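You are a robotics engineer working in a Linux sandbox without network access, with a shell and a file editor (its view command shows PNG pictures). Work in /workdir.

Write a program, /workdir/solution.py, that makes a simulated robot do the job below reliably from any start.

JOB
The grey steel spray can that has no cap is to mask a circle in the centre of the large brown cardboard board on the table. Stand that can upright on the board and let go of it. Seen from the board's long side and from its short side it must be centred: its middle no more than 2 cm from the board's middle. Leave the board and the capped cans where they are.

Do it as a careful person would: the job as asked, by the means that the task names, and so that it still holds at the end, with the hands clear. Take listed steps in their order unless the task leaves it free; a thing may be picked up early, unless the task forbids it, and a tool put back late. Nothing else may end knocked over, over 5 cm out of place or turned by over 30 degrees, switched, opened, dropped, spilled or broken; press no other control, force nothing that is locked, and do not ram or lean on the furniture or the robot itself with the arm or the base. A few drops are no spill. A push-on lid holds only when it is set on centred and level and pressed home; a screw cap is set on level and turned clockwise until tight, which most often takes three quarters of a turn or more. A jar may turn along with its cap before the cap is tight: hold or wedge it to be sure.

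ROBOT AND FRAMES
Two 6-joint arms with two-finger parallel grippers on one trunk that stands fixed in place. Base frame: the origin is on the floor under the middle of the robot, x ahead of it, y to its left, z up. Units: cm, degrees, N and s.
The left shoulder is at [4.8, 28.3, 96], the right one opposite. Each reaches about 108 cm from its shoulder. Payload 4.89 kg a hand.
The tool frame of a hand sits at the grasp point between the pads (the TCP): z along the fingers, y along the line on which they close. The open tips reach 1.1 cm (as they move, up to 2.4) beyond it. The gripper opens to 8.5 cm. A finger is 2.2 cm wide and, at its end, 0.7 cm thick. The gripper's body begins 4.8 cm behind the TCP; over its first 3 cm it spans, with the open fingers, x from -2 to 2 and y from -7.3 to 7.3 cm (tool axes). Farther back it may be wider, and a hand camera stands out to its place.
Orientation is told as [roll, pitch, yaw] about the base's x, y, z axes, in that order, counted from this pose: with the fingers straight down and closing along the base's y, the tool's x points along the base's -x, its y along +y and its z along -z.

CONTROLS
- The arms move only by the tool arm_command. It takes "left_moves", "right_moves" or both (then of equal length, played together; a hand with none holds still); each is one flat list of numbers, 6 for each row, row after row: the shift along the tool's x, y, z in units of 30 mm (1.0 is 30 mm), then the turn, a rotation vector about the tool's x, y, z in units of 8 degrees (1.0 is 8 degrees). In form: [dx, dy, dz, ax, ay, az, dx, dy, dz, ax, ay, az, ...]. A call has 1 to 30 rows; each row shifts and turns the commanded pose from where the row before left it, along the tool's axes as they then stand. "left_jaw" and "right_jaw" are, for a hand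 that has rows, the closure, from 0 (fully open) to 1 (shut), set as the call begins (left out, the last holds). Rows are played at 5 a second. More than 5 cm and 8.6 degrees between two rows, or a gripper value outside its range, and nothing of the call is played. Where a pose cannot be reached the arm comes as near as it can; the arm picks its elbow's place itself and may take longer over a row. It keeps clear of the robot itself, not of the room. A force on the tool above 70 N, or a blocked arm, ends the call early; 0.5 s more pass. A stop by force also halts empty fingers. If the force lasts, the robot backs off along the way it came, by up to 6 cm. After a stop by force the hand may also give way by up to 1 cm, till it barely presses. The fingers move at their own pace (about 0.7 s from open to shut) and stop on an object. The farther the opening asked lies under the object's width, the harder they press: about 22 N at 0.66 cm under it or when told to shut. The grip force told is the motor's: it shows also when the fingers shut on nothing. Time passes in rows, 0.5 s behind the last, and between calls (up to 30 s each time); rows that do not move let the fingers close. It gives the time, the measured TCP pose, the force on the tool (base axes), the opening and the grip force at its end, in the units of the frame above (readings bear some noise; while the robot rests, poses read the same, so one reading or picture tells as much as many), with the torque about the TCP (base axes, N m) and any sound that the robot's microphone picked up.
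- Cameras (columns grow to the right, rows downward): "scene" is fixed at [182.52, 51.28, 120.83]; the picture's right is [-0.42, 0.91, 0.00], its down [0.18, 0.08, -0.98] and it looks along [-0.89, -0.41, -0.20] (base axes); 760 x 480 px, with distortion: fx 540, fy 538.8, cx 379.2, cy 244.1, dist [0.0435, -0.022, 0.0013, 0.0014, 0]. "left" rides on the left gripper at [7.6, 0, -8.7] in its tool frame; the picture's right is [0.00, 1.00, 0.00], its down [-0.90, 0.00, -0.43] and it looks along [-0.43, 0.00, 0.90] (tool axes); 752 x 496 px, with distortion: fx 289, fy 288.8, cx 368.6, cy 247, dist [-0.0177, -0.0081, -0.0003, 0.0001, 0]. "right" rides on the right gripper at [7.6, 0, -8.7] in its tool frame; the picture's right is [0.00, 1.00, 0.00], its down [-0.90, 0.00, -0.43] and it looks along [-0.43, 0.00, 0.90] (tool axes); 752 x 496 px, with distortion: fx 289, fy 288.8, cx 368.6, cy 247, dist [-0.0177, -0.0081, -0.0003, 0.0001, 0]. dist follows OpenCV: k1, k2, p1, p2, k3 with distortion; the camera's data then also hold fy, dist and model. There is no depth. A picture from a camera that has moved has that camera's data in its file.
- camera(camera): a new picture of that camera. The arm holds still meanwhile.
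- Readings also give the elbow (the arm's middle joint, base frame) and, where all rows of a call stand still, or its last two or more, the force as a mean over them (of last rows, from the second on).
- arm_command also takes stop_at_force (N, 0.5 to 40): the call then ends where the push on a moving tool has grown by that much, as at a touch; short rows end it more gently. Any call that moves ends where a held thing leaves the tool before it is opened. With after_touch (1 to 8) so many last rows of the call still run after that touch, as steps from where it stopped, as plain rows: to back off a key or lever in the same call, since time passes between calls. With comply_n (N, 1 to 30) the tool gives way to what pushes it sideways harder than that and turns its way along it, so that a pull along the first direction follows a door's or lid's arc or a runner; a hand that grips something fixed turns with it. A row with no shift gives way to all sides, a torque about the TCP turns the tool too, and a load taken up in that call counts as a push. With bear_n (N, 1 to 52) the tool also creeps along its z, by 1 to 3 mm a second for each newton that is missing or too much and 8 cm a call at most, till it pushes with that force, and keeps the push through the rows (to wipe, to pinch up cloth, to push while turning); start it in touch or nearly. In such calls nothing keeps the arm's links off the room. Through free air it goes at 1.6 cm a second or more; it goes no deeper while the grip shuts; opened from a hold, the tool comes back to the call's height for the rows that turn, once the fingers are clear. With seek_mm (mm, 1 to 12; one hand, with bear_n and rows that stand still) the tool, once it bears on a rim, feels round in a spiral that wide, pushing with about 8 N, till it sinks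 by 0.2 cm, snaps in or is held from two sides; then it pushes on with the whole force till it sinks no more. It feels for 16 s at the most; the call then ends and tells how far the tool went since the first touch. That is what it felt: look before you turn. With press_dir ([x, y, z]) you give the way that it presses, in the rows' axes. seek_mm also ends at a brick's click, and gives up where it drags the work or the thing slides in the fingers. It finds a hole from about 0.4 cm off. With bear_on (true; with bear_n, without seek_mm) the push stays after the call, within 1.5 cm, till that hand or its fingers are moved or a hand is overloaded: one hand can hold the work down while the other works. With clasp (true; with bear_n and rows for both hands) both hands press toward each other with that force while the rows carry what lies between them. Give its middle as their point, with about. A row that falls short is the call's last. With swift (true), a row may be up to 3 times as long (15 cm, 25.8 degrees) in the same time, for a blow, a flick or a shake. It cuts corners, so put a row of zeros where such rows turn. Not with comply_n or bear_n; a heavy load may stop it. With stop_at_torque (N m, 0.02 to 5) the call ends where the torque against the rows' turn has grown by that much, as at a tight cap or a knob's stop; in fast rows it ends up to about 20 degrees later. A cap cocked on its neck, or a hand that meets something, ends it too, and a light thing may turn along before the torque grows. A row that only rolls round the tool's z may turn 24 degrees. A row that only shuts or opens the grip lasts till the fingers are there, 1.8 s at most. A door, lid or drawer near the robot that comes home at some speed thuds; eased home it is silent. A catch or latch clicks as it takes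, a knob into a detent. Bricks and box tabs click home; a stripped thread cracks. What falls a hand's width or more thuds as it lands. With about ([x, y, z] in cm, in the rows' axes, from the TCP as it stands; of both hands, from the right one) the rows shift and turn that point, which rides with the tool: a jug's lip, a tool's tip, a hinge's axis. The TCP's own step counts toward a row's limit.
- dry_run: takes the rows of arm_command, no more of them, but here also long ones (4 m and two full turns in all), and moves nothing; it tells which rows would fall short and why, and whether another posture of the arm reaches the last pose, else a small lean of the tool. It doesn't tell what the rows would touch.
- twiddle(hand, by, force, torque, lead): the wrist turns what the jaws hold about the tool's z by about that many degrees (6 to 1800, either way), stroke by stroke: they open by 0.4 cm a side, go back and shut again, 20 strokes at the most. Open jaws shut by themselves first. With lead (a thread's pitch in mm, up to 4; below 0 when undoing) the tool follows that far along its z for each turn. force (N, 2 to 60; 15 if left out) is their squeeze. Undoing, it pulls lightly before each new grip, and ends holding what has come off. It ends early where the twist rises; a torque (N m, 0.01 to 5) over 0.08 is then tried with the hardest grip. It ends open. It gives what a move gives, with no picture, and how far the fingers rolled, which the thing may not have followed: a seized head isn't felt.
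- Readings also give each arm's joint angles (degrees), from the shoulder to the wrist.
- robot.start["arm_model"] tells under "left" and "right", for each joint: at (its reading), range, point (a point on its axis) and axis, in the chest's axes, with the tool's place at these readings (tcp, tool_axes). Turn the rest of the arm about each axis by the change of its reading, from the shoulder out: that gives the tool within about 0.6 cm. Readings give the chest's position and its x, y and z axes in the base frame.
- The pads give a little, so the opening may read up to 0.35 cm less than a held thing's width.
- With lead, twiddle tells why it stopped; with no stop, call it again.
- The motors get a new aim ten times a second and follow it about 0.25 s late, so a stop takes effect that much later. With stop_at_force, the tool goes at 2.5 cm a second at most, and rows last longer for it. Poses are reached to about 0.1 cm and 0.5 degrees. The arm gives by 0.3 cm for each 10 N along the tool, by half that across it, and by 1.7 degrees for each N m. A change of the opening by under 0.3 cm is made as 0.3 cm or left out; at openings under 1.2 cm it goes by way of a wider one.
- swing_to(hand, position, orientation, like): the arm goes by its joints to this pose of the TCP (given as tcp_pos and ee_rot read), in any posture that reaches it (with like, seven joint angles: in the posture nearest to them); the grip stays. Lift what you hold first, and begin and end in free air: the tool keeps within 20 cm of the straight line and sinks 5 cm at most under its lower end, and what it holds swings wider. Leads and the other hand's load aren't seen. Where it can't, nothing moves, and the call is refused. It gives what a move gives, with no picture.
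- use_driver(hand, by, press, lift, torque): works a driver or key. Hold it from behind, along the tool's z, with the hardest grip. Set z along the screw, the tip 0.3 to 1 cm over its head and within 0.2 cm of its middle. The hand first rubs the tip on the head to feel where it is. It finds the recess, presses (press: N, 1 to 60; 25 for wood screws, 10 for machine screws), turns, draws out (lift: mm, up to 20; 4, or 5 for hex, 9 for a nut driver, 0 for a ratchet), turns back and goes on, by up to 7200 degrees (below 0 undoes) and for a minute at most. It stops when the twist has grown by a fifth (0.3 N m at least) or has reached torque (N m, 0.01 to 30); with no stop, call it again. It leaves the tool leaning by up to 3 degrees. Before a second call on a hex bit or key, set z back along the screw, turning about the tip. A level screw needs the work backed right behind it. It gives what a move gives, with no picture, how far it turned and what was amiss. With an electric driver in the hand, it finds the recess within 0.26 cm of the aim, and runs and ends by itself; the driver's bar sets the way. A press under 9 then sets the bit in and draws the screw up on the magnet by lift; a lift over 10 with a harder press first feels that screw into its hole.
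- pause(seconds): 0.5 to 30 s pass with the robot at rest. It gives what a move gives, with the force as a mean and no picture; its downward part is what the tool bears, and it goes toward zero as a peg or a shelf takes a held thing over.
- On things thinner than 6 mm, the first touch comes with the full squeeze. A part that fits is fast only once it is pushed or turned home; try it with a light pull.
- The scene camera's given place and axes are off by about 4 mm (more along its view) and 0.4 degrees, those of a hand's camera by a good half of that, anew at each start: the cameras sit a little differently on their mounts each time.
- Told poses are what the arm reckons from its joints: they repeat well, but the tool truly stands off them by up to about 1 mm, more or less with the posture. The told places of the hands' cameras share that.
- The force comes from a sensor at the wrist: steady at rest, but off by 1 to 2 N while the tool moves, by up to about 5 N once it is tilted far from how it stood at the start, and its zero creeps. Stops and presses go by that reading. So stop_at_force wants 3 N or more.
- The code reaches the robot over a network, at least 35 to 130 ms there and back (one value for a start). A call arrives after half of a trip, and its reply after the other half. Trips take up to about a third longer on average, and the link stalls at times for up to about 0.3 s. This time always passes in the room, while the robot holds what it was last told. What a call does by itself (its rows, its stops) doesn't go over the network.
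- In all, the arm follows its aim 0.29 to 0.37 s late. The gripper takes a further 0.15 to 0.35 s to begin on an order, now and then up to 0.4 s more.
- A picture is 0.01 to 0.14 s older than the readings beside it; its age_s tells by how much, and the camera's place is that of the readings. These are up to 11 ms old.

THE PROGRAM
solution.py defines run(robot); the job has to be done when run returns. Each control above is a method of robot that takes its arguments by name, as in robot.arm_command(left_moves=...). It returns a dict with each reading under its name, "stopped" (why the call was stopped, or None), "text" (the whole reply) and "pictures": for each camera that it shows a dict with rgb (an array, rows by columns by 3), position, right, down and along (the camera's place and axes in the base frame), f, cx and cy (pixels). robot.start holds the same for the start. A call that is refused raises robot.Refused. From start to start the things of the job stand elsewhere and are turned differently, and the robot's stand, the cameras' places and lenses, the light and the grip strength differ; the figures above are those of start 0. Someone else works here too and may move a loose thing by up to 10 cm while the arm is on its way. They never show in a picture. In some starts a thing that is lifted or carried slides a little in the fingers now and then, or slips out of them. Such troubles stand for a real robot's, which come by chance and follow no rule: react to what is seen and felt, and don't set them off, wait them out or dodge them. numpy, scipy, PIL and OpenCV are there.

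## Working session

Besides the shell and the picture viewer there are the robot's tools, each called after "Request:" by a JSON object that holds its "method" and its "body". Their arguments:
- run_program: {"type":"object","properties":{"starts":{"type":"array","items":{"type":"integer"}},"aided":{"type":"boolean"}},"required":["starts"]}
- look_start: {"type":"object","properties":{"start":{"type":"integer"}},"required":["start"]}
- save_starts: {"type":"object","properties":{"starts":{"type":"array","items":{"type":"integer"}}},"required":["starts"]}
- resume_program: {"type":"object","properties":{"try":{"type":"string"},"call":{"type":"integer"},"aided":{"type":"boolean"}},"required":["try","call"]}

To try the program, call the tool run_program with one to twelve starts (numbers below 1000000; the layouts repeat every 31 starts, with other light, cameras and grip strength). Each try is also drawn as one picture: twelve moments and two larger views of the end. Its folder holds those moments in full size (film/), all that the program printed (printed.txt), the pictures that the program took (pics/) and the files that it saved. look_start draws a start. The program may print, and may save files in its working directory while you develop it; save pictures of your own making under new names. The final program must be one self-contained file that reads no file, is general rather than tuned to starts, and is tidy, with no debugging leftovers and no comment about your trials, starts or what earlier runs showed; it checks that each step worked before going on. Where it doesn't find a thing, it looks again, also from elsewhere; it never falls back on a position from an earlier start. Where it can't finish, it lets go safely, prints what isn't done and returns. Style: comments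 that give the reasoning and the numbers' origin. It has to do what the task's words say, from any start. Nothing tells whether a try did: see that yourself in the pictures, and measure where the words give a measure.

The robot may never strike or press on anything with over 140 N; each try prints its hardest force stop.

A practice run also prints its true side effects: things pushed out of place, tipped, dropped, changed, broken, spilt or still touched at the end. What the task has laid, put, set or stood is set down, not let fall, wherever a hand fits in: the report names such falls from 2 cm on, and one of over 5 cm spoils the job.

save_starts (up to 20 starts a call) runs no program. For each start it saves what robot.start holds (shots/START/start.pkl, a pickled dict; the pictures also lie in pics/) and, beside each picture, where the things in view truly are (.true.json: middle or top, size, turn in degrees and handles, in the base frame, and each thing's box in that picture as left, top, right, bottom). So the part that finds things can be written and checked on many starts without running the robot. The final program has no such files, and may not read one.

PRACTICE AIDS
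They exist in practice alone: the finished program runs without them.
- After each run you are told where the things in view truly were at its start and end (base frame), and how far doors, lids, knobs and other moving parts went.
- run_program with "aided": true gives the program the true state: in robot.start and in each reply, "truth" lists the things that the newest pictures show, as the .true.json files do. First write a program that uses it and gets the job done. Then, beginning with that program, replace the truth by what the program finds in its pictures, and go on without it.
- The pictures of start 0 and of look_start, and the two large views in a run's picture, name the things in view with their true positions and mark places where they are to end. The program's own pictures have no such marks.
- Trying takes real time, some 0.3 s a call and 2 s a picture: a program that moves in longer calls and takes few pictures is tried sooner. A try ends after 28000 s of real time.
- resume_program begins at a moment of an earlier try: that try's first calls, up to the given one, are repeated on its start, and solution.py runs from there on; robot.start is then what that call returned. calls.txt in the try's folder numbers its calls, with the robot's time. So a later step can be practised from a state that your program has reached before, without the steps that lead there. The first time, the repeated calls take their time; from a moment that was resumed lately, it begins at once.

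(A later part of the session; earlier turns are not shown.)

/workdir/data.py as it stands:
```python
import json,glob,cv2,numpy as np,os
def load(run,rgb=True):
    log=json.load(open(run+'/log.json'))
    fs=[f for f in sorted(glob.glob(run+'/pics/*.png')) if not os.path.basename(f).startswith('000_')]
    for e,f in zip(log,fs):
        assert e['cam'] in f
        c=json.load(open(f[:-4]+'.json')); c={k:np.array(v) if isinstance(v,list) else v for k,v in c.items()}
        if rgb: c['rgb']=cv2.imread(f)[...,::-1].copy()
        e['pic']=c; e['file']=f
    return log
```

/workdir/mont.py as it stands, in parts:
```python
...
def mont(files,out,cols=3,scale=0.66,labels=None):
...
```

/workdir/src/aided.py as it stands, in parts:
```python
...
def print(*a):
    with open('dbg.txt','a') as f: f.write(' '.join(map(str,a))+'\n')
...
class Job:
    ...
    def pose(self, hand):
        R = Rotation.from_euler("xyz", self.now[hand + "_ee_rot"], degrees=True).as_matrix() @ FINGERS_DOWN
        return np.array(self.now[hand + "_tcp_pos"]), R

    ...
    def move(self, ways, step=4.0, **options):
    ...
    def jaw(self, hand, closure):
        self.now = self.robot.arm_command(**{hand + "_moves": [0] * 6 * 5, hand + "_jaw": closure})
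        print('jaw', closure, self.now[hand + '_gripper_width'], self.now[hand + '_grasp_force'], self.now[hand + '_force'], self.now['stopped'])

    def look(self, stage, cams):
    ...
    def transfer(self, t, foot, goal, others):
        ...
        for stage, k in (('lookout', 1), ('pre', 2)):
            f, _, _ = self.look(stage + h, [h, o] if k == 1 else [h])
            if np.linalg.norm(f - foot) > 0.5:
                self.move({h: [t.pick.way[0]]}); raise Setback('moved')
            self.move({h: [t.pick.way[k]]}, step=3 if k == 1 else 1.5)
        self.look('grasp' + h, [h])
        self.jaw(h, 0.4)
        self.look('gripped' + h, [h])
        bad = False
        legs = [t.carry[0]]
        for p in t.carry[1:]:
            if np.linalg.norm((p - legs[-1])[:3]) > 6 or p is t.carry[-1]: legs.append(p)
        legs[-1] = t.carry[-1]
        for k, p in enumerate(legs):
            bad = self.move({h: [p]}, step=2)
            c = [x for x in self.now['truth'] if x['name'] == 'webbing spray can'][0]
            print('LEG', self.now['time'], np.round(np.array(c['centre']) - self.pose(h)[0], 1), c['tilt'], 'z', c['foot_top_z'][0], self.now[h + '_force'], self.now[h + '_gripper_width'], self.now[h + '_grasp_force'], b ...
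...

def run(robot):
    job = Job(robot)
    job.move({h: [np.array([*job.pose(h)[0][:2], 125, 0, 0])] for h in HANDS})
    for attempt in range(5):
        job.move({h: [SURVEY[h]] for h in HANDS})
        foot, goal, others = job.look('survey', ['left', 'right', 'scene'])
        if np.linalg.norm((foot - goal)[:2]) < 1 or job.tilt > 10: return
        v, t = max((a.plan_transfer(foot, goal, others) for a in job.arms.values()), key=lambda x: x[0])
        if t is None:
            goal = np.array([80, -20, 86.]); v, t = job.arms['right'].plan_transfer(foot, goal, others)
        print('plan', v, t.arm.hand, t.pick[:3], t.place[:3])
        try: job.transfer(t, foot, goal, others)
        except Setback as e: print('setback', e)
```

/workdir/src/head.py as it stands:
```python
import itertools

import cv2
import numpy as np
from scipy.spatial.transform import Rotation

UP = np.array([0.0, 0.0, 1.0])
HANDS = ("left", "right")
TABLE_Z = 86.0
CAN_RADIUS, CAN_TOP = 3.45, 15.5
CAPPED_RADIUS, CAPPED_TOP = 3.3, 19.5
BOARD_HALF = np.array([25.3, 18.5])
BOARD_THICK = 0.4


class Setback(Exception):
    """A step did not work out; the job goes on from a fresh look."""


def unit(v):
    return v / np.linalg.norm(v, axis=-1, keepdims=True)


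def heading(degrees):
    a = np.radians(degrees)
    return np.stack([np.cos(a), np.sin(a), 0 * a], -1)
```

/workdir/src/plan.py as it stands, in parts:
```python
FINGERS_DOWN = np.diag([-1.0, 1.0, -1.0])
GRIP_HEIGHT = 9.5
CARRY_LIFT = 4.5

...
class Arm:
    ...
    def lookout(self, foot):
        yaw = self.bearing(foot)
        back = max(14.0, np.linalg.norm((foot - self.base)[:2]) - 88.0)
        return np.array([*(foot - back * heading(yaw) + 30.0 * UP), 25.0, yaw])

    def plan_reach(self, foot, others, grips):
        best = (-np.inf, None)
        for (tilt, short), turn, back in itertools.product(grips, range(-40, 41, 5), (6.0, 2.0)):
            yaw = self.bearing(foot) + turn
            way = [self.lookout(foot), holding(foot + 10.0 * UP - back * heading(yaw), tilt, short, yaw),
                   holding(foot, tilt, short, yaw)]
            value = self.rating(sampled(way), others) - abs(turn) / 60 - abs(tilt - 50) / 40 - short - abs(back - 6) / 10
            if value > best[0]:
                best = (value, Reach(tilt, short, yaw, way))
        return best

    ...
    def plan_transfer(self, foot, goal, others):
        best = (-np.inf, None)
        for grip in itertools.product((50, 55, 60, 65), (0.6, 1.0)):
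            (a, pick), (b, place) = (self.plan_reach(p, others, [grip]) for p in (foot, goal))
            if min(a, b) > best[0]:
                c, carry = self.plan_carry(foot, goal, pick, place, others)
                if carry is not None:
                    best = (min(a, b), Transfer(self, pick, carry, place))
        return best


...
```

Request:
{"method": "run_program", "body": {"starts": [2,23,1,3,4,6], "aided": true}}

```text
start 2: the program ran to its end; ended at 112 s after 97 calls; force stops 0; side effects: none; picture: runs/006_start2/film.png
truly, at the start (base frame, cm): webbing spray can middle [76.2, -42.3, 92.9], turned 82.0 degrees; cardboard backing board middle [101.0, 13.2, 86.2], turned -107.0 degrees; spray nozzle middle [76.2, -42.3, 100.8], slid to -0.0 (shut 0.0, open 0.3); spray can cap middle [98.5, -45.0, 103.4], turned -80.0 degrees; black spray can middle [98.5, -45.0, 94.3], turned -80.0 degrees
truly, at the end (base frame, cm): webbing spray can middle [101.9, 15.1, 93.3], turned 127.0 degrees; cardboard backing board middle [101.8, 15.0, 86.2], turned -107.0 degrees
truly, parts that move: spray nozzle slides from 0 (shut) to 3 (open) mm: -0 at the start, -0 to -0 on the way, -0 at the end

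start 23: the program ran to its end; ended at 51 s after 43 calls; force stops 0; side effects: none; picture: runs/006_start23/film.png
truly, at the start (base frame, cm): webbing spray can middle [74.7, -35.8, 92.9], turned -35.0 degrees; cardboard backing board middle [111.0, 28.5, 86.2], turned -14.0 degrees; spray nozzle middle [74.7, -35.8, 100.8], slid to -0.0 (shut 0.0, open 0.3)
truly, at the end (base frame, cm): webbing spray can middle [111.2, 28.5, 93.3], turned 4.0 degrees; cardboard backing board middle [111.0, 28.5, 86.2], turned -14.0 degrees
truly, parts that move: spray nozzle slides from 0 (shut) to 3 (open) mm: -0 at the start, -0 to -0 on the way, -0 at the end

start 1: the program ran to its end; ended at 71 s after 64 calls; force stops 0; side effects: backing board was pushed out of place; picture: runs/006_start1/film.png
truly, at the start (base frame, cm): webbing spray can middle [82.5, -37.5, 92.9], turned -34.0 degrees; cardboard backing board middle [82.3, 26.5, 86.2], turned 177.0 degrees; spray nozzle middle [82.5, -37.5, 100.8], slid to -0.0 (shut 0.0, open 0.3); spray can cap middle [93.5, -35.0, 103.4], turned -80.0 degrees; black spray can middle [93.5, -35.0, 94.3], turned -80.0 degrees
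truly, at the end (base frame, cm): webbing spray can middle [82.0, 48.8, 93.3], turned 22.0 degrees; cardboard backing board middle [81.9, 48.9, 86.2], turned 179.0 degrees
truly, parts that move: spray nozzle slides from 0 (shut) to 3 (open) mm: -0 at the start, -0 to -0 on the way, -0 at the end

start 3: the program ran to its end; ended at 40 s after 37 calls; force stops 0; side effects: none; picture: runs/006_start3/film.png
truly, at the start (base frame, cm): webbing spray can middle [79.3, -25.7, 92.9], turned 162.0 degrees; cardboard backing board middle [102.9, 24.2, 86.2], turned -22.0 degrees; spray nozzle middle [79.3, -25.7, 100.8], slid to -0.0 (shut 0.0, open 0.3); spray can cap middle [98.5, -35.0, 103.4], turned -80.0 degrees
truly, at the end (base frame, cm): webbing spray can middle [103.1, 24.1, 93.3], turned -165.0 degrees; cardboard backing board middle [102.9, 24.2, 86.2], turned -22.0 degrees
truly, parts that move: spray nozzle slides from 0 (shut) to 3 (open) mm: -0 at the start, -0 to -0 on the way, -0 at the end

start 4: the program ran to its end; ended at 40 s after 35 calls; force stops 0; side effects: none; picture: runs/006_start4/film.png
truly, at the start (base frame, cm): webbing spray can middle [84.7, -27.6, 92.9], turned 72.0 degrees; cardboard backing board middle [102.0, 12.1, 86.2], turned 48.0 degrees; spray nozzle middle [84.7, -27.6, 100.8], slid to -0.0 (shut 0.0, open 0.3); spray can cap middle [93.5, -40.0, 103.4], turned -80.0 degrees; black spray can middle [93.5, -40.0, 94.3], turned -80.0 degrees
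truly, at the end (base frame, cm): webbing spray can middle [101.9, 12.1, 93.3], turned 97.0 degrees; cardboard backing board middle [102.0, 12.1, 86.2], turned 48.0 degrees
truly, parts that move: spray nozzle slides from 0 (shut) to 3 (open) mm: -0 at the start, -0 to -0 on the way, -0 at the end

start 6: the program ran to its end; ended at 40 s after 35 calls; force stops 0; side effects: none; picture: runs/006_start6/film.png
truly, at the start (base frame, cm): webbing spray can middle [107.2, -22.9, 92.9], turned -172.0 degrees; cardboard backing board middle [92.4, 13.4, 86.2], turned -34.0 degrees; spray can cap middle [93.5, -45.0, 103.4], turned -80.0 degrees; black spray can middle [93.5, -45.0, 94.3], turned -80.0 degrees
truly, at the end (base frame, cm): webbing spray can middle [92.5, 13.4, 93.3], turned -149.0 degrees; cardboard backing board middle [92.4, 13.4, 86.2], turned -34.0 degrees
truly, parts that move: spray nozzle slides from 0 (shut) to 3 (open) mm: -0 at the start, -0 to -0 on the way, -0 at the end
```

```bash
cd /workdir; for d in runs/006*; do echo $d; grep -h -E "LEG|plan|setb|survey" $d/dbg.txt | cut -c1-90 | sed 's/np.float64.*//; s/ None//'; done
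```

```text
runs/006_start1
LOOK survey 3.5 [82.5, -37.5, 92.9] 0 [82.3, 26.5, 86.2] []
plan 6.351854277487989 right (50, 0.6, 
LEG 14.6 [ 1.  -0.1 -7.2] 0 z 86.0 [1.0, 1.0, 0.4] 6.88 0.0
LEG 16.3 [ 1.1 -0.  -7.2] 0 z 86.0 [1.0, 0.4, 5.0] 6.77 44.9
LEG 18.1 [ 1.   0.1 -7.2] 0 z 86.0 [1.3, -0.3, 7.3] 6.77 44.7
LEG 19.9 [ 1.1  0.2 -7.2] 0 z 86.0 [0.8, -0.9, 8.7] 6.77 44.9
LEG 21.6 [ 1.   0.3 -7.2] 0 z 86.0 [0.5, -0.3, 9.6] 6.77 45.1
LEG 23.4 [ 1.   0.4 -7.2] 0 z 86.0 [1.5, -2.9, 11.5] 6.77 44.7
LEG 25.2 [ 0.9  0.5 -7.2] 0 z 86.0 [2.6, -3.3, 11.5] 6.77 44.5
LEG 27.1 [ 0.9  0.6 -7.2] 0 z 86.0 [1.5, -4.0, 11.8] 6.77 44.8
LOOK survey 39.1 [82.7, 26.9, 92.9] 0 [81.9, 48.9, 86.2] [[93.5, -35.0, 103.4], [107.0, -3
plan 6.4 left (50, 0.6, 
LEG 50.1 [ 0.5 -0.1 -2.5] 0 z 90.5 [-1.1, -0.7, -2.4] 6.84 44.8
LEG 51.6 [ 0.6  0.1 -2.7] 0 z 90.5 [-1.7, -0.7, -2.6] 6.84 44.6
LEG 53.2 [ 0.6  0.1 -2.6] 0 z 90.4 [-1.3, -1.2, -2.5] 6.84 45.0
LEG 54.8 [ 0.5  0.1 -2.6] 0 z 90.4 [-1.9, -1.3, -3.4] 6.84 44.3
LOOK survey 71.2 [82.0, 48.8, 93.3] 0 [81.9, 48.9, 86.2] [[93.5, -35.0, 103.4], [107.0, -3
runs/006_start2
LOOK survey 3.3 [76.2, -42.3, 92.9] 0 [101.0, 13.2, 86.2] []
plan 6.4 right (50, 0.6, 
LEG 15.2 [ 0.5 -0.1 -2.6] 1 z 90.5 [-2.1, 1.8, -4.2] 6.89 31.6
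LEG 17.1 [-0.7 -0.1 -7.5] 0 z 86.0 [-2.8, 0.4, -1.4] 5.11 0.2 stopped in row 4 (right hand
setback slip
LOOK survey 24.6 [75.9, -36.3, 92.9] 0 [101.0, 13.2, 86.2] [[98.5, -45.0, 103.4], [112.0, 
plan 6.15 left (60, 0.6, 
LEG 37.7 [ 0.6 -0.5 -7.2] 0 z 86.0 [-1.1, 0.1, -1.9] 6.53 14.1
LEG 39.1 [ 0.8 -0.6 -7.4] 0 z 86.0 [-0.5, 0.6, -2.0] 5.16 1.0 stopped in row 2 (left hand)
setback slip
LOOK survey 48.0 [76.9, -35.0, 92.9] 0 [101.0, 13.2, 86.2] [[98.5, -45.0, 103.4], [112.0, 
plan 6.202505978590347 left (55, 0.6, 
LEG 61.0 [ 0.5 -0.4 -6.3] 0 z 86.6 [-1.3, -0.2, -5.0] 6.79 31.5
LEG 62.5 [ 0.5 -0.4 -6.4] 0 z 86.8 [-1.0, -0.3, -5.3] 6.79 31.7
LEG 64.1 [ 1.1 -0.7 -7.5] 0 z 86.0 [-1.9, -0.7, 1.4] 5.28 4.0
LEG 66.4 [ 1.3 -0.6 -7.3] 0 z 86.0 [-0.4, -0.8, 5.8] 6.07 0.1
LEG 68.2 [ 1.7 -0.9 -7.5] 0 z 86.0 [-2.9, -1.0, -1.8] 5.09 0.3 stopped in row 3 (left hand
setback slip
LOOK survey 76.6 [90.0, -11.5, 92.9] 0 [101.8, 15.0, 86.2] [[98.5, -45.0, 103.4], [112.0, 
plan 6.4 left (50, 0.6, 
LEG 88.9 [ 0.5 -0.1 -2.6] 1 z 90.5 [-1.2, -0.5, -5.6] 6.84 31.7
LEG 90.5 [ 0.4 -0.1 -2.6] 1 z 90.4 [-1.5, -1.2, -5.3] 6.84 31.5
LEG 92.0 [ 0.5 -0.1 -2.9] 2 z 90.0 [-1.4, -1.4, -5.5] 6.79 31.5
LEG 93.7 [ 0.5 -0.1 -3. ] 1 z 90.0 [-1.4, -1.0, -4.8] 6.79 32.4
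LEG 95.5 [ 0.5 -0.1 -3. ] 1 z 90.0 [-1.5, -1.6, -4.7] 6.79 31.4
LOOK survey 111.5 [101.9, 15.1, 93.3] 0 [101.8, 15.0, 86.2] [[98.5, -45.0, 103.4], [112.0,
runs/006_start23
LOOK survey 3.1 [74.7, -35.8, 92.9] 0 [111.0, 28.5, 86.2] []
plan 5.778544892650598 left (65, 0.6, 
LEG 16.3 [ 0.4 -0.3 -2.5] 0 z 90.5 [0.6, 0.3, -1.8] 6.85 27.7
LEG 17.9 [ 0.5 -0.3 -2.5] 0 z 90.7 [0.2, 0.6, -1.2] 6.85 28.0
LEG 19.4 [ 0.5 -0.3 -2.5] 0 z 90.5 [0.3, 0.3, -1.2] 6.85 27.5
LEG 21.1 [ 0.5 -0.2 -2.5] 0 z 90.6 [0.4, 0.6, -1.0] 6.85 27.4
LEG 22.7 [ 0.5 -0.2 -2.5] 0 z 90.6 [0.3, 0.6, -0.7] 6.85 28.0
LEG 24.3 [ 0.6 -0.2 -3.1] 2 z 89.9 [0.8, 0.7, -0.6] 6.81 28.0
LEG 26.0 [ 0.5 -0.1 -3.1] 2 z 89.9 [0.9, 1.2, -0.8] 6.81 27.8
LEG 27.6 [ 0.5 -0.1 -3. ] 2 z 89.9 [0.5, 1.2, -0.7] 6.81 27.6
LEG 29.2 [ 0.6 -0.2 -3.1] 2 z 89.9 [0.3, 1.1, -0.4] 6.81 28.2
LEG 30.9 [ 0.6 -0.1 -3. ] 2 z 90.0 [0.9, 1.0, 0.2] 6.81 27.5
LEG 32.5 [ 0.6 -0.1 -3. ] 2 z 89.9 [0.6, 1.4, 0.1] 6.81 28.0
LEG 34.0 [ 0.6  0.  -3. ] 1 z 89.9 [0.4, 1.5, 0.1] 6.81 27.6
LOOK survey 50.8 [111.2, 28.5, 93.3] 0 [111.0, 28.5, 86.2] [[98.5, -40.0, 103.4], [112.0, 
runs/006_start3
LOOK survey 2.7 [79.3, -25.7, 92.9] 0 [102.9, 24.2, 86.2] []
plan 6.4 left (50, 0.6, 
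LEG 13.9 [ 0.6 -0.4 -2.6] 0 z 90.5 [0.5, -0.9, -2.9] 6.89 37.0
LEG 15.4 [ 0.5 -0.3 -2.5] 1 z 90.4 [0.6, -1.3, -2.4] 6.89 36.3
LEG 16.8 [ 0.5 -0.2 -2.6] 0 z 90.6 [-0.1, -1.7, -2.5] 6.89 36.8
LEG 18.3 [ 0.6 -0.2 -2.6] 1 z 90.5 [0.5, -1.6, -2.0] 6.89 37.1
LEG 19.7 [ 0.6 -0.2 -2.6] 0 z 90.6 [0.0, -1.0, -2.8] 6.89 36.5
LEG 21.3 [ 0.6 -0.2 -2.5] 0 z 90.5 [0.4, -1.5, -2.9] 6.89 36.6
LEG 22.8 [ 0.6 -0.  -2.6] 1 z 90.6 [-0.1, -1.3, -2.2] 6.89 37.1
LEG 24.6 [ 0.6 -0.  -2.6] 0 z 90.5 [0.6, -1.1, -1.7] 6.89 36.5
LOOK survey 40.1 [103.1, 24.1, 93.3] 0 [102.9, 24.2, 86.2] [[98.5, -35.0, 103.4], [112.0, 
runs/006_start4
LOOK survey 3.4 [84.7, -27.6, 92.9] 0 [102.0, 12.1, 86.2] []
plan 6.14089888064831 left (60, 0.6, 
LEG 15.6 [ 0.4 -0.3 -2.7] 0 z 90.4 [-1.6, 0.7, -2.1] 6.88 29.1
LEG 17.1 [ 0.5 -0.3 -2.7] 0 z 90.4 [-1.9, 0.7, -1.9] 6.88 28.3
LEG 18.7 [ 0.5 -0.3 -2.7] 0 z 90.4 [-1.8, 0.2, -2.1] 6.88 28.7
LEG 20.4 [ 0.5 -0.2 -2.7] 0 z 90.5 [-1.5, 0.7, -2.0] 6.88 28.8
LEG 21.9 [ 0.5 -0.1 -2.6] 0 z 90.4 [-1.1, -0.1, -2.2] 6.88 29.2
LEG 23.9 [ 0.6 -0.1 -2.6] 0 z 90.3 [-1.1, 0.8, -2.2] 6.88 28.5
LOOK survey 40.0 [101.9, 12.1, 93.3] 0 [102.0, 12.1, 86.2] [[93.5, -40.0, 103.4], [107.0, 
runs/006_start6
LOOK survey 3.0 [107.2, -22.9, 92.9] 0 [92.4, 13.4, 86.2] []
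plan 6.346854623993353 right (50, 0.6, 
LEG 15.8 [ 0.5  0.  -2.7] 1 z 90.4 [-0.7, -2.5, -5.1] 6.83 19.4
LEG 17.4 [ 0.5  0.1 -2.6] 0 z 90.5 [-1.2, -2.6, -5.0] 6.83 20.3
LEG 19.1 [ 0.5  0.1 -2.7] 0 z 90.4 [-0.1, -2.1, -5.2] 6.83 19.6
LEG 20.6 [ 0.5  0.2 -2.7] 0 z 90.4 [-1.0, -1.9, -5.2] 6.83 19.5
LEG 22.1 [ 0.5  0.1 -2.6] 0 z 90.4 [-0.5, -2.3, -4.8] 6.83 20.0
LEG 24.2 [ 0.5  0.3 -2.7] 0 z 90.4 [-0.6, -2.1, -5.3] 6.83 19.5
LOOK survey 40.2 [92.5, 13.4, 93.3] 0 [92.4, 13.4, 86.2] [[93.5, -45.0, 103.4], [107.0, -4
```

```bash
cd /workdir; python3 - <<'E'
s=open('src/aided.py').read()
a=s.index("        bad = False"); b=s.index("def run(")
s=s[:a]+'''        way = t.carry
        run = np.concatenate([[0], np.cumsum(np.linalg.norm(np.diff(way[:, :3], axis=0), axis=1))])
        at = lambda s: np.array([np.interp(s, run, way[:, k]) for k in range(5)])
        def outside(p):
            b = self.T['cardboard backing board']; f = p[:3] + t.pick.short * heading(p[4]) - b['centre']
            q = np.abs([f @ heading(b['yaw']), f @ heading(b['yaw'] + 90)]) - BOARD_HALF
            return np.linalg.norm(np.maximum(q, 0)) + min(q.max(), 0) - CAN_RADIUS
        s = 0; z0 = foot[2] + 6.9 - self.pose(h)[0][2]
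        while True:
            p = at(s)
            bad = self.move({h: [p]}, step=1.5)
            self.look('leg' + h, [h])
            c = self.T['webbing spray can']; drop = z0 - (c['centre'][2] - self.pose(h)[0][2])
            print('LEG', self.now['time'], 'drop %.1f' % drop, c['tilt'], self.now[h + '_force'], self.now[h + '_gripper_width'], self.now[h + '_grasp_force'], bad)
            if bad or drop > 1.3 or s >= run[-1]: break
            g = outside(p)
            s = min(run[-1], s + (7 if g < -1 else np.clip(g - 0.5, 2, 7)))
        self.look('held' + h, [o, 'scene'])
        if drop < 3:
            self.move({h: [p - [0, 0, CARRY_LIFT + 1.0, 0, 0]]}, step=0.15, stop_at_force=4)
        self.jaw(h, 0)
        p[:3] = self.pose(h)[0]
        self.move({h: [p + [*(10 * UP - 4 * heading(p[4])), 0, 0]]}, step=2)
        self.look('after' + h, [h])
        self.move({h: [t.arm.lookout(p[:3] * [1, 1, 0] + 86 * UP)]})

'''+s[b:]
s=s.replace("range(5):\n        job.move","range(10):\n        job.move").replace("np.array([80, -20, 86.])","np.array([85, -12, 86.])")
s=s.replace("        v, t = max(","        b0 = job.T.setdefault('b0', {'c': list(goal)})\n        if not others: others = [np.array([93.5, -45, 86]), np.array([107, -48.5, 86])]\n        v, t = max(")
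open('src/aided.py','w').write(s)
s=open('src/plan.py').read().replace('CARRY_LIFT = 4.5','CARRY_LIFT = 3.5').replace('GRIP_HEIGHT = 9.5','GRIP_HEIGHT = 9.0').replace('abs(tilt - 50)','abs(tilt - 55)').replace('(50, 55, 60, 65)','(55, 60, 65)')
open('src/plan.py','w').write(s)
E
cat src/head.py src/plan.py src/aided.py > solution.py
cat > rep.py <<'E'
import sys,glob,re,json,numpy as np
for d in sorted(glob.glob(f'runs/{sys.argv[1]}*'),key=lambda s:int(s.split('start')[1])):
    o=[]
    for l in open(d+'/dbg.txt'):
        if l.startswith('LEG'): o.append(l.split()[3]+('!' if 'stopped' in l else ''))
        elif l.startswith('plan'): o.append('|'+l.split()[2][0])
        elif l.startswith('setback'): o.append(l.strip())
    L=json.load(open(d+'/log.json')); P={}
    for e in L:
        for k,t in e['T'].items():
            if 'centre' in t and k[:4] in('webb','card','cap0','cap1'):
                if k in P and np.linalg.norm(np.subtract(t['centre'],P[k])[:2])>.5 and not(k[:4]=='webb' and e['stage'][:3]=='leg'): o.append(f"[{k[:4]} moved {np.round(np.subtract(t['centre'],P[k]),1)} by {e['stage']}]")
                P[k]=t['centre']
    print(d[5:],' '.join(o))
E
```

```text
(no output)
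```

Request:
{"method": "run_program", "body": {"starts": [5,7,8,9,10,11,12,13,14,15,16,17], "aided": true}}

```text
start 5: the program ran to its end; ended at 64 s after 64 calls; force stops 0; side effects: none; picture: runs/007_start5/film.png
truly, at the start (base frame, cm): webbing spray can middle [71.7, -18.2, 92.9], turned 36.0 degrees; cardboard backing board middle [97.5, 19.7, 86.2], turned -133.0 degrees; spray nozzle middle [71.7, -18.2, 100.8], slid to -0.0 (shut 0.0, open 0.3)
truly, at the end (base frame, cm): webbing spray can middle [97.4, 19.7, 93.3], turned 57.0 degrees; cardboard backing board middle [97.5, 19.7, 86.2], turned -133.0 degrees
truly, parts that move: spray nozzle slides from 0 (shut) to 3 (open) mm: -0 at the start, -0 to -0 on the way, -0 at the end

start 7: the program ran to its end; ended at 49 s after 45 calls; force stops 0; side effects: none; picture: runs/007_start7/film.png
truly, at the start (base frame, cm): webbing spray can middle [88.9, -16.7, 92.9], turned -65.0 degrees; cardboard backing board middle [98.5, 30.9, 86.2], turned -174.0 degrees
truly, at the end (base frame, cm): webbing spray can middle [98.5, 30.9, 93.3], turned -35.0 degrees; cardboard backing board middle [98.5, 30.9, 86.2], turned -174.0 degrees
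truly, parts that move: spray nozzle slides from 0 (shut) to 3 (open) mm: -0 at the start, -0 to -0 on the way, -0 at the end

start 8: the program ran to its end; ended at 39 s after 41 calls; force stops 0; side effects: none; picture: runs/007_start8/film.png
truly, at the start (base frame, cm): webbing spray can middle [77.3, -9.1, 92.9], turned -37.0 degrees; cardboard backing board middle [101.8, 17.6, 86.2], turned 174.0 degrees; spray nozzle middle [77.3, -9.1, 100.8], slid to -0.0 (shut 0.0, open 0.3)
truly, at the end (base frame, cm): webbing spray can middle [101.8, 17.6, 93.3], turned -17.0 degrees; cardboard backing board middle [101.8, 17.6, 86.2], turned 174.0 degrees
truly, parts that move: spray nozzle slides from 0 (shut) to 3 (open) mm: -0 at the start, -0 to -0 on the way, -0 at the end

start 9: the program ran to its end; ended at 48 s after 45 calls; force stops 0; side effects: none; picture: runs/007_start9/film.png
truly, at the start (base frame, cm): webbing spray can middle [68.3, -36.7, 92.9], turned -139.0 degrees; cardboard backing board middle [94.2, 8.4, 86.2], turned 130.0 degrees; spray nozzle middle [68.3, -36.7, 100.8], slid to -0.0 (shut 0.0, open 0.3)
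truly, at the end (base frame, cm): webbing spray can middle [94.2, 8.3, 93.3], turned -107.0 degrees; cardboard backing board middle [94.2, 8.4, 86.2], turned 130.0 degrees
truly, parts that move: spray nozzle slides from 0 (shut) to 3 (open) mm: -0 at the start, -0 to -0 on the way, -0 at the end

start 10: the program ran to its end; ended at 41 s after 43 calls; force stops 0; side effects: none; picture: runs/007_start10/film.png
truly, at the start (base frame, cm): webbing spray can middle [103.3, -21.5, 92.9], turned 154.0 degrees; cardboard backing board middle [77.4, 14.1, 86.2], turned 78.0 degrees; spray can cap middle [88.5, -40.0, 103.4], turned -80.0 degrees; black spray can middle [88.5, -40.0, 94.3], turned -80.0 degrees; spray nozzle middle [103.3, -21.5, 100.8], slid to -0.0 (shut 0.0, open 0.3); spray can cap middle [102.0, -43.5, 103.4], turned -105.0 degrees; white spray can middle [102.0, -43.5, 94.3], turned -105.0 degrees
truly, at the end (base frame, cm): webbing spray can middle [77.5, 14.1, 93.3], turned -156.0 degrees; cardboard backing board middle [77.4, 14.1, 86.2], turned 78.0 degrees; spray nozzle middle [77.5, 14.1, 101.2], slid to -0.0 (shut 0.0, open 0.3); spray can cap middle [88.5, -40.0, 103.4], turned -80.0 degrees
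truly, parts that move: spray nozzle slides from 0 (shut) to 3 (open) mm: -0 at the start, -0 to -0 on the way, -0 at the end

start 11: the program ran to its end; ended at 42 s after 41 calls; force stops 0; side effects: none; picture: runs/007_start11/film.png
truly, at the start (base frame, cm): webbing spray can middle [94.1, -8.3, 92.9], turned 121.0 degrees; cardboard backing board middle [89.7, 23.7, 86.2], turned 173.0 degrees
truly, at the end (base frame, cm): webbing spray can middle [89.8, 23.5, 93.3], turned 137.0 degrees; cardboard backing board middle [89.7, 23.7, 86.2], turned 173.0 degrees
truly, parts that move: spray nozzle slides from 0 (shut) to 3 (open) mm: -0 at the start, -0 to -0 on the way, -0 at the end

start 12: the program ran to its end; ended at 44 s after 43 calls; force stops 0; side effects: none; picture: runs/007_start12/film.png
truly, at the start (base frame, cm): webbing spray can middle [79.8, -15.5, 92.9], turned -13.0 degrees; cardboard backing board middle [78.6, 32.5, 86.2], turned -89.0 degrees; spray nozzle middle [79.8, -15.5, 100.8], slid to -0.0 (shut 0.0, open 0.3)
truly, at the end (base frame, cm): webbing spray can middle [78.5, 32.4, 93.3], turned 20.0 degrees; cardboard backing board middle [78.6, 32.5, 86.2], turned -89.0 degrees; spray nozzle middle [78.5, 32.4, 101.2], slid to -0.0 (shut 0.0, open 0.3)
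truly, parts that move: spray nozzle slides from 0 (shut) to 3 (open) mm: -0 at the start, -0 to -0 on the way, -0 at the end

start 13: the program ran to its end; ended at 42 s after 39 calls; force stops 0; side effects: none; picture: runs/007_start13/film.png
truly, at the start (base frame, cm): webbing spray can middle [101.8, -15.0, 92.9], turned 88.0 degrees; cardboard backing board middle [94.9, 17.9, 86.2], turned 23.0 degrees
truly, at the end (base frame, cm): webbing spray can middle [94.9, 17.8, 93.3], turned 112.0 degrees; cardboard backing board middle [94.9, 17.9, 86.2], turned 22.0 degrees
truly, parts that move: spray nozzle slides from 0 (shut) to 3 (open) mm: -0 at the start, -0 to -0 on the way, -0 at the end

start 14: the program ran to its end; ended at 40 s after 41 calls; force stops 0; side effects: none; picture: runs/007_start14/film.png
truly, at the start (base frame, cm): webbing spray can middle [70.0, -3.3, 92.9], turned 114.0 degrees; cardboard backing board middle [90.0, 35.6, 86.2], turned -20.0 degrees; spray nozzle middle [70.0, -3.3, 100.8], slid to -0.0 (shut 0.0, open 0.3); spray can cap middle [88.5, -35.0, 103.4], turned -80.0 degrees
truly, at the end (base frame, cm): webbing spray can middle [89.9, 35.6, 93.3], turned 141.0 degrees; cardboard backing board middle [90.0, 35.6, 86.2], turned -19.0 degrees; spray can cap middle [88.5, -35.0, 103.4], turned -80.0 degrees
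truly, parts that move: spray nozzle slides from 0 (shut) to 3 (open) mm: -0 at the start, -0 to -0 on the way, -0 at the end

start 15: the program ran to its end; ended at 92 s after 93 calls; force stops 0; side effects: none; picture: runs/007_start15/film.png
truly, at the start (base frame, cm): webbing spray can middle [73.2, -35.4, 92.9], turned 88.0 degrees; cardboard backing board middle [84.7, 29.7, 86.2], turned -60.0 degrees; spray nozzle middle [73.2, -35.4, 100.8], slid to -0.0 (shut 0.0, open 0.3); spray can cap middle [88.5, -35.0, 103.4], turned -80.0 degrees; black spray can middle [88.5, -35.0, 94.3], turned -80.0 degrees
truly, at the end (base frame, cm): webbing spray can middle [84.7, 29.6, 93.3], turned 137.0 degrees; cardboard backing board middle [84.7, 29.7, 86.2], turned -60.0 degrees; spray can cap middle [88.5, -35.0, 103.4], turned -80.0 degrees
truly, parts that move: spray nozzle slides from 0 (shut) to 3 (open) mm: -0 at the start, -0 to -0 on the way, -0 at the end

start 16: the program ran to its end; ended at 43 s after 43 calls; force stops 0; side effects: none; picture: runs/007_start16/film.png
truly, at the start (base frame, cm): webbing spray can middle [97.1, -20.7, 92.9], turned -163.0 degrees; cardboard backing board middle [90.4, 22.9, 86.2], turned -130.0 degrees; spray nozzle middle [97.1, -20.7, 100.8], slid to -0.0 (shut 0.0, open 0.3)
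truly, at the end (base frame, cm): webbing spray can middle [90.5, 22.9, 93.3], turned -136.0 degrees; cardboard backing board middle [90.4, 22.9, 86.2], turned -130.0 degrees
truly, parts that move: spray nozzle slides from 0 (shut) to 3 (open) mm: -0 at the start, -0 to -0 on the way, -0 at the end

start 17: the program ran to its end; ended at 44 s after 41 calls; force stops 0; side effects: none; picture: runs/007_start17/film.png
truly, at the start (base frame, cm): webbing spray can middle [93.0, -21.4, 92.9], turned 87.0 degrees; cardboard backing board middle [105.9, 15.7, 86.2], turned 78.0 degrees; spray can cap middle [88.5, -40.0, 103.4], turned -80.0 degrees; black spray can middle [88.5, -40.0, 94.3], turned -80.0 degrees; spray nozzle middle [93.0, -21.4, 100.8], slid to -0.0 (shut 0.0, open 0.3)
truly, at the end (base frame, cm): webbing spray can middle [106.0, 15.6, 93.3], turned 110.0 degrees; cardboard backing board middle [105.9, 15.7, 86.2], turned 78.0 degrees; spray can cap middle [88.5, -40.0, 103.4], turned -80.0 degrees
truly, parts that move: spray nozzle slides from 0 (shut) to 3 (open) mm: -0 at the start, -0 to -0 on the way, -0 at the end
```

```bash
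cd /workdir; python3 rep.py 007
```

```text
007_start5 |l 0.0 -0.0 3.7 |l 0.1 -0.0 0.0 -0.0 0.0 -0.0 -0.1
007_start7 |l 0.0 -0.0 0.0 -0.0 0.0 -0.0 -0.1 0.0 -0.0 -0.0
007_start8 |l -0.0 -0.0 0.1 0.0 0.0 0.0 0.1 0.1
007_start9 |l 0.0 0.0 0.0 -0.0 -0.1 -0.0 0.0 -0.0 0.0 0.0
007_start10 |r -0.0 0.0 -0.0 -0.0 0.1 0.0 -0.0 0.0 0.0
007_start11 |l 0.0 -0.0 0.0 0.1 0.1 0.1 0.0 0.0
007_start12 |l -0.1 -0.1 0.0 -0.1 0.0 -0.0 -0.0 -0.0 -0.0
007_start13 |r -0.0 0.0 0.0 -0.0 0.0 -0.0 0.0
007_start14 |l -0.0 0.0 -0.0 -0.0 0.1 0.1 0.2 0.1
007_start15 |l -0.0 3.7 |l 3.6 |l 0.0 -0.0 0.0 -0.0 -0.0 0.0 -0.0 0.0 -0.0 -0.0 -0.0 -0.0
007_start16 |r 0.0 -0.0 0.0 0.0 -0.1 0.0 0.2 0.2 0.2
007_start17 |l -0.0 0.0 0.0 -0.0 0.1 0.0 0.3 0.3
```

```bash
cd /workdir; python3 - <<'E'
import pickle,numpy as np
for cam in('left','right','scene'):
    A=[];M=set()
    for i in range(40):
        p=pickle.load(open(f'shots/{i}/start.pkl','rb'))['pictures'][cam]
        M.add((p.get('model'),p['rgb'].shape,len(p.get('dist',[]))))
        A.append([p['f'],p['cx'],p['cy'],*p.get('dist',[0]*5)])
    print(cam,M,np.min(A,0),np.max(A,0),sep='\n ')
E
python3 - <<'E'
from data import *; from mont import mont
F=[];N=[]
for r,st in [(5,'surveyleft'),(5,'surveyright'),(8,'surveyleft'),(8,'surveyright'),(15,'surveyleft'),(15,'surveyright'),(10,'lookoutrightright'),(17,'preleftleft'),(17,'legleftleft')]:
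    e=[e for e in load(f'runs/007_start{r}',False) if e['stage']+e['cam']==st][-1 if r in(15,17) else 0]; F.append(e['file']);N.append(f'{r} {st}')
mont(F,'tmp/a.png',cols=3,scale=.8,labels=N)
E
```

```text
left
 {('radial', (496, 752, 3), 5)}
 [ 2.890e+02  3.686e+02  2.470e+02 -1.770e-02 -8.100e-03 -3.000e-04
  1.000e-04  0.000e+00]
 [ 2.890e+02  3.686e+02  2.470e+02 -1.770e-02 -8.100e-03 -3.000e-04
  1.000e-04  0.000e+00]
right
 {('radial', (496, 752, 3), 5)}
 [ 2.890e+02  3.686e+02  2.470e+02 -1.770e-02 -8.100e-03 -3.000e-04
  1.000e-04  0.000e+00]
 [ 2.890e+02  3.686e+02  2.470e+02 -1.770e-02 -8.100e-03 -3.000e-04
  1.000e-04  0.000e+00]
scene
 {('radial', (480, 760, 3), 5)}
 [ 5.400e+02  3.792e+02  2.441e+02  4.350e-02 -2.200e-02  1.300e-03
  1.400e-03  0.000e+00]
 [ 6.464e+02  3.792e+02  2.441e+02  4.350e-02 -2.200e-02  1.300e-03
  1.400e-03  0.000e+00]
```

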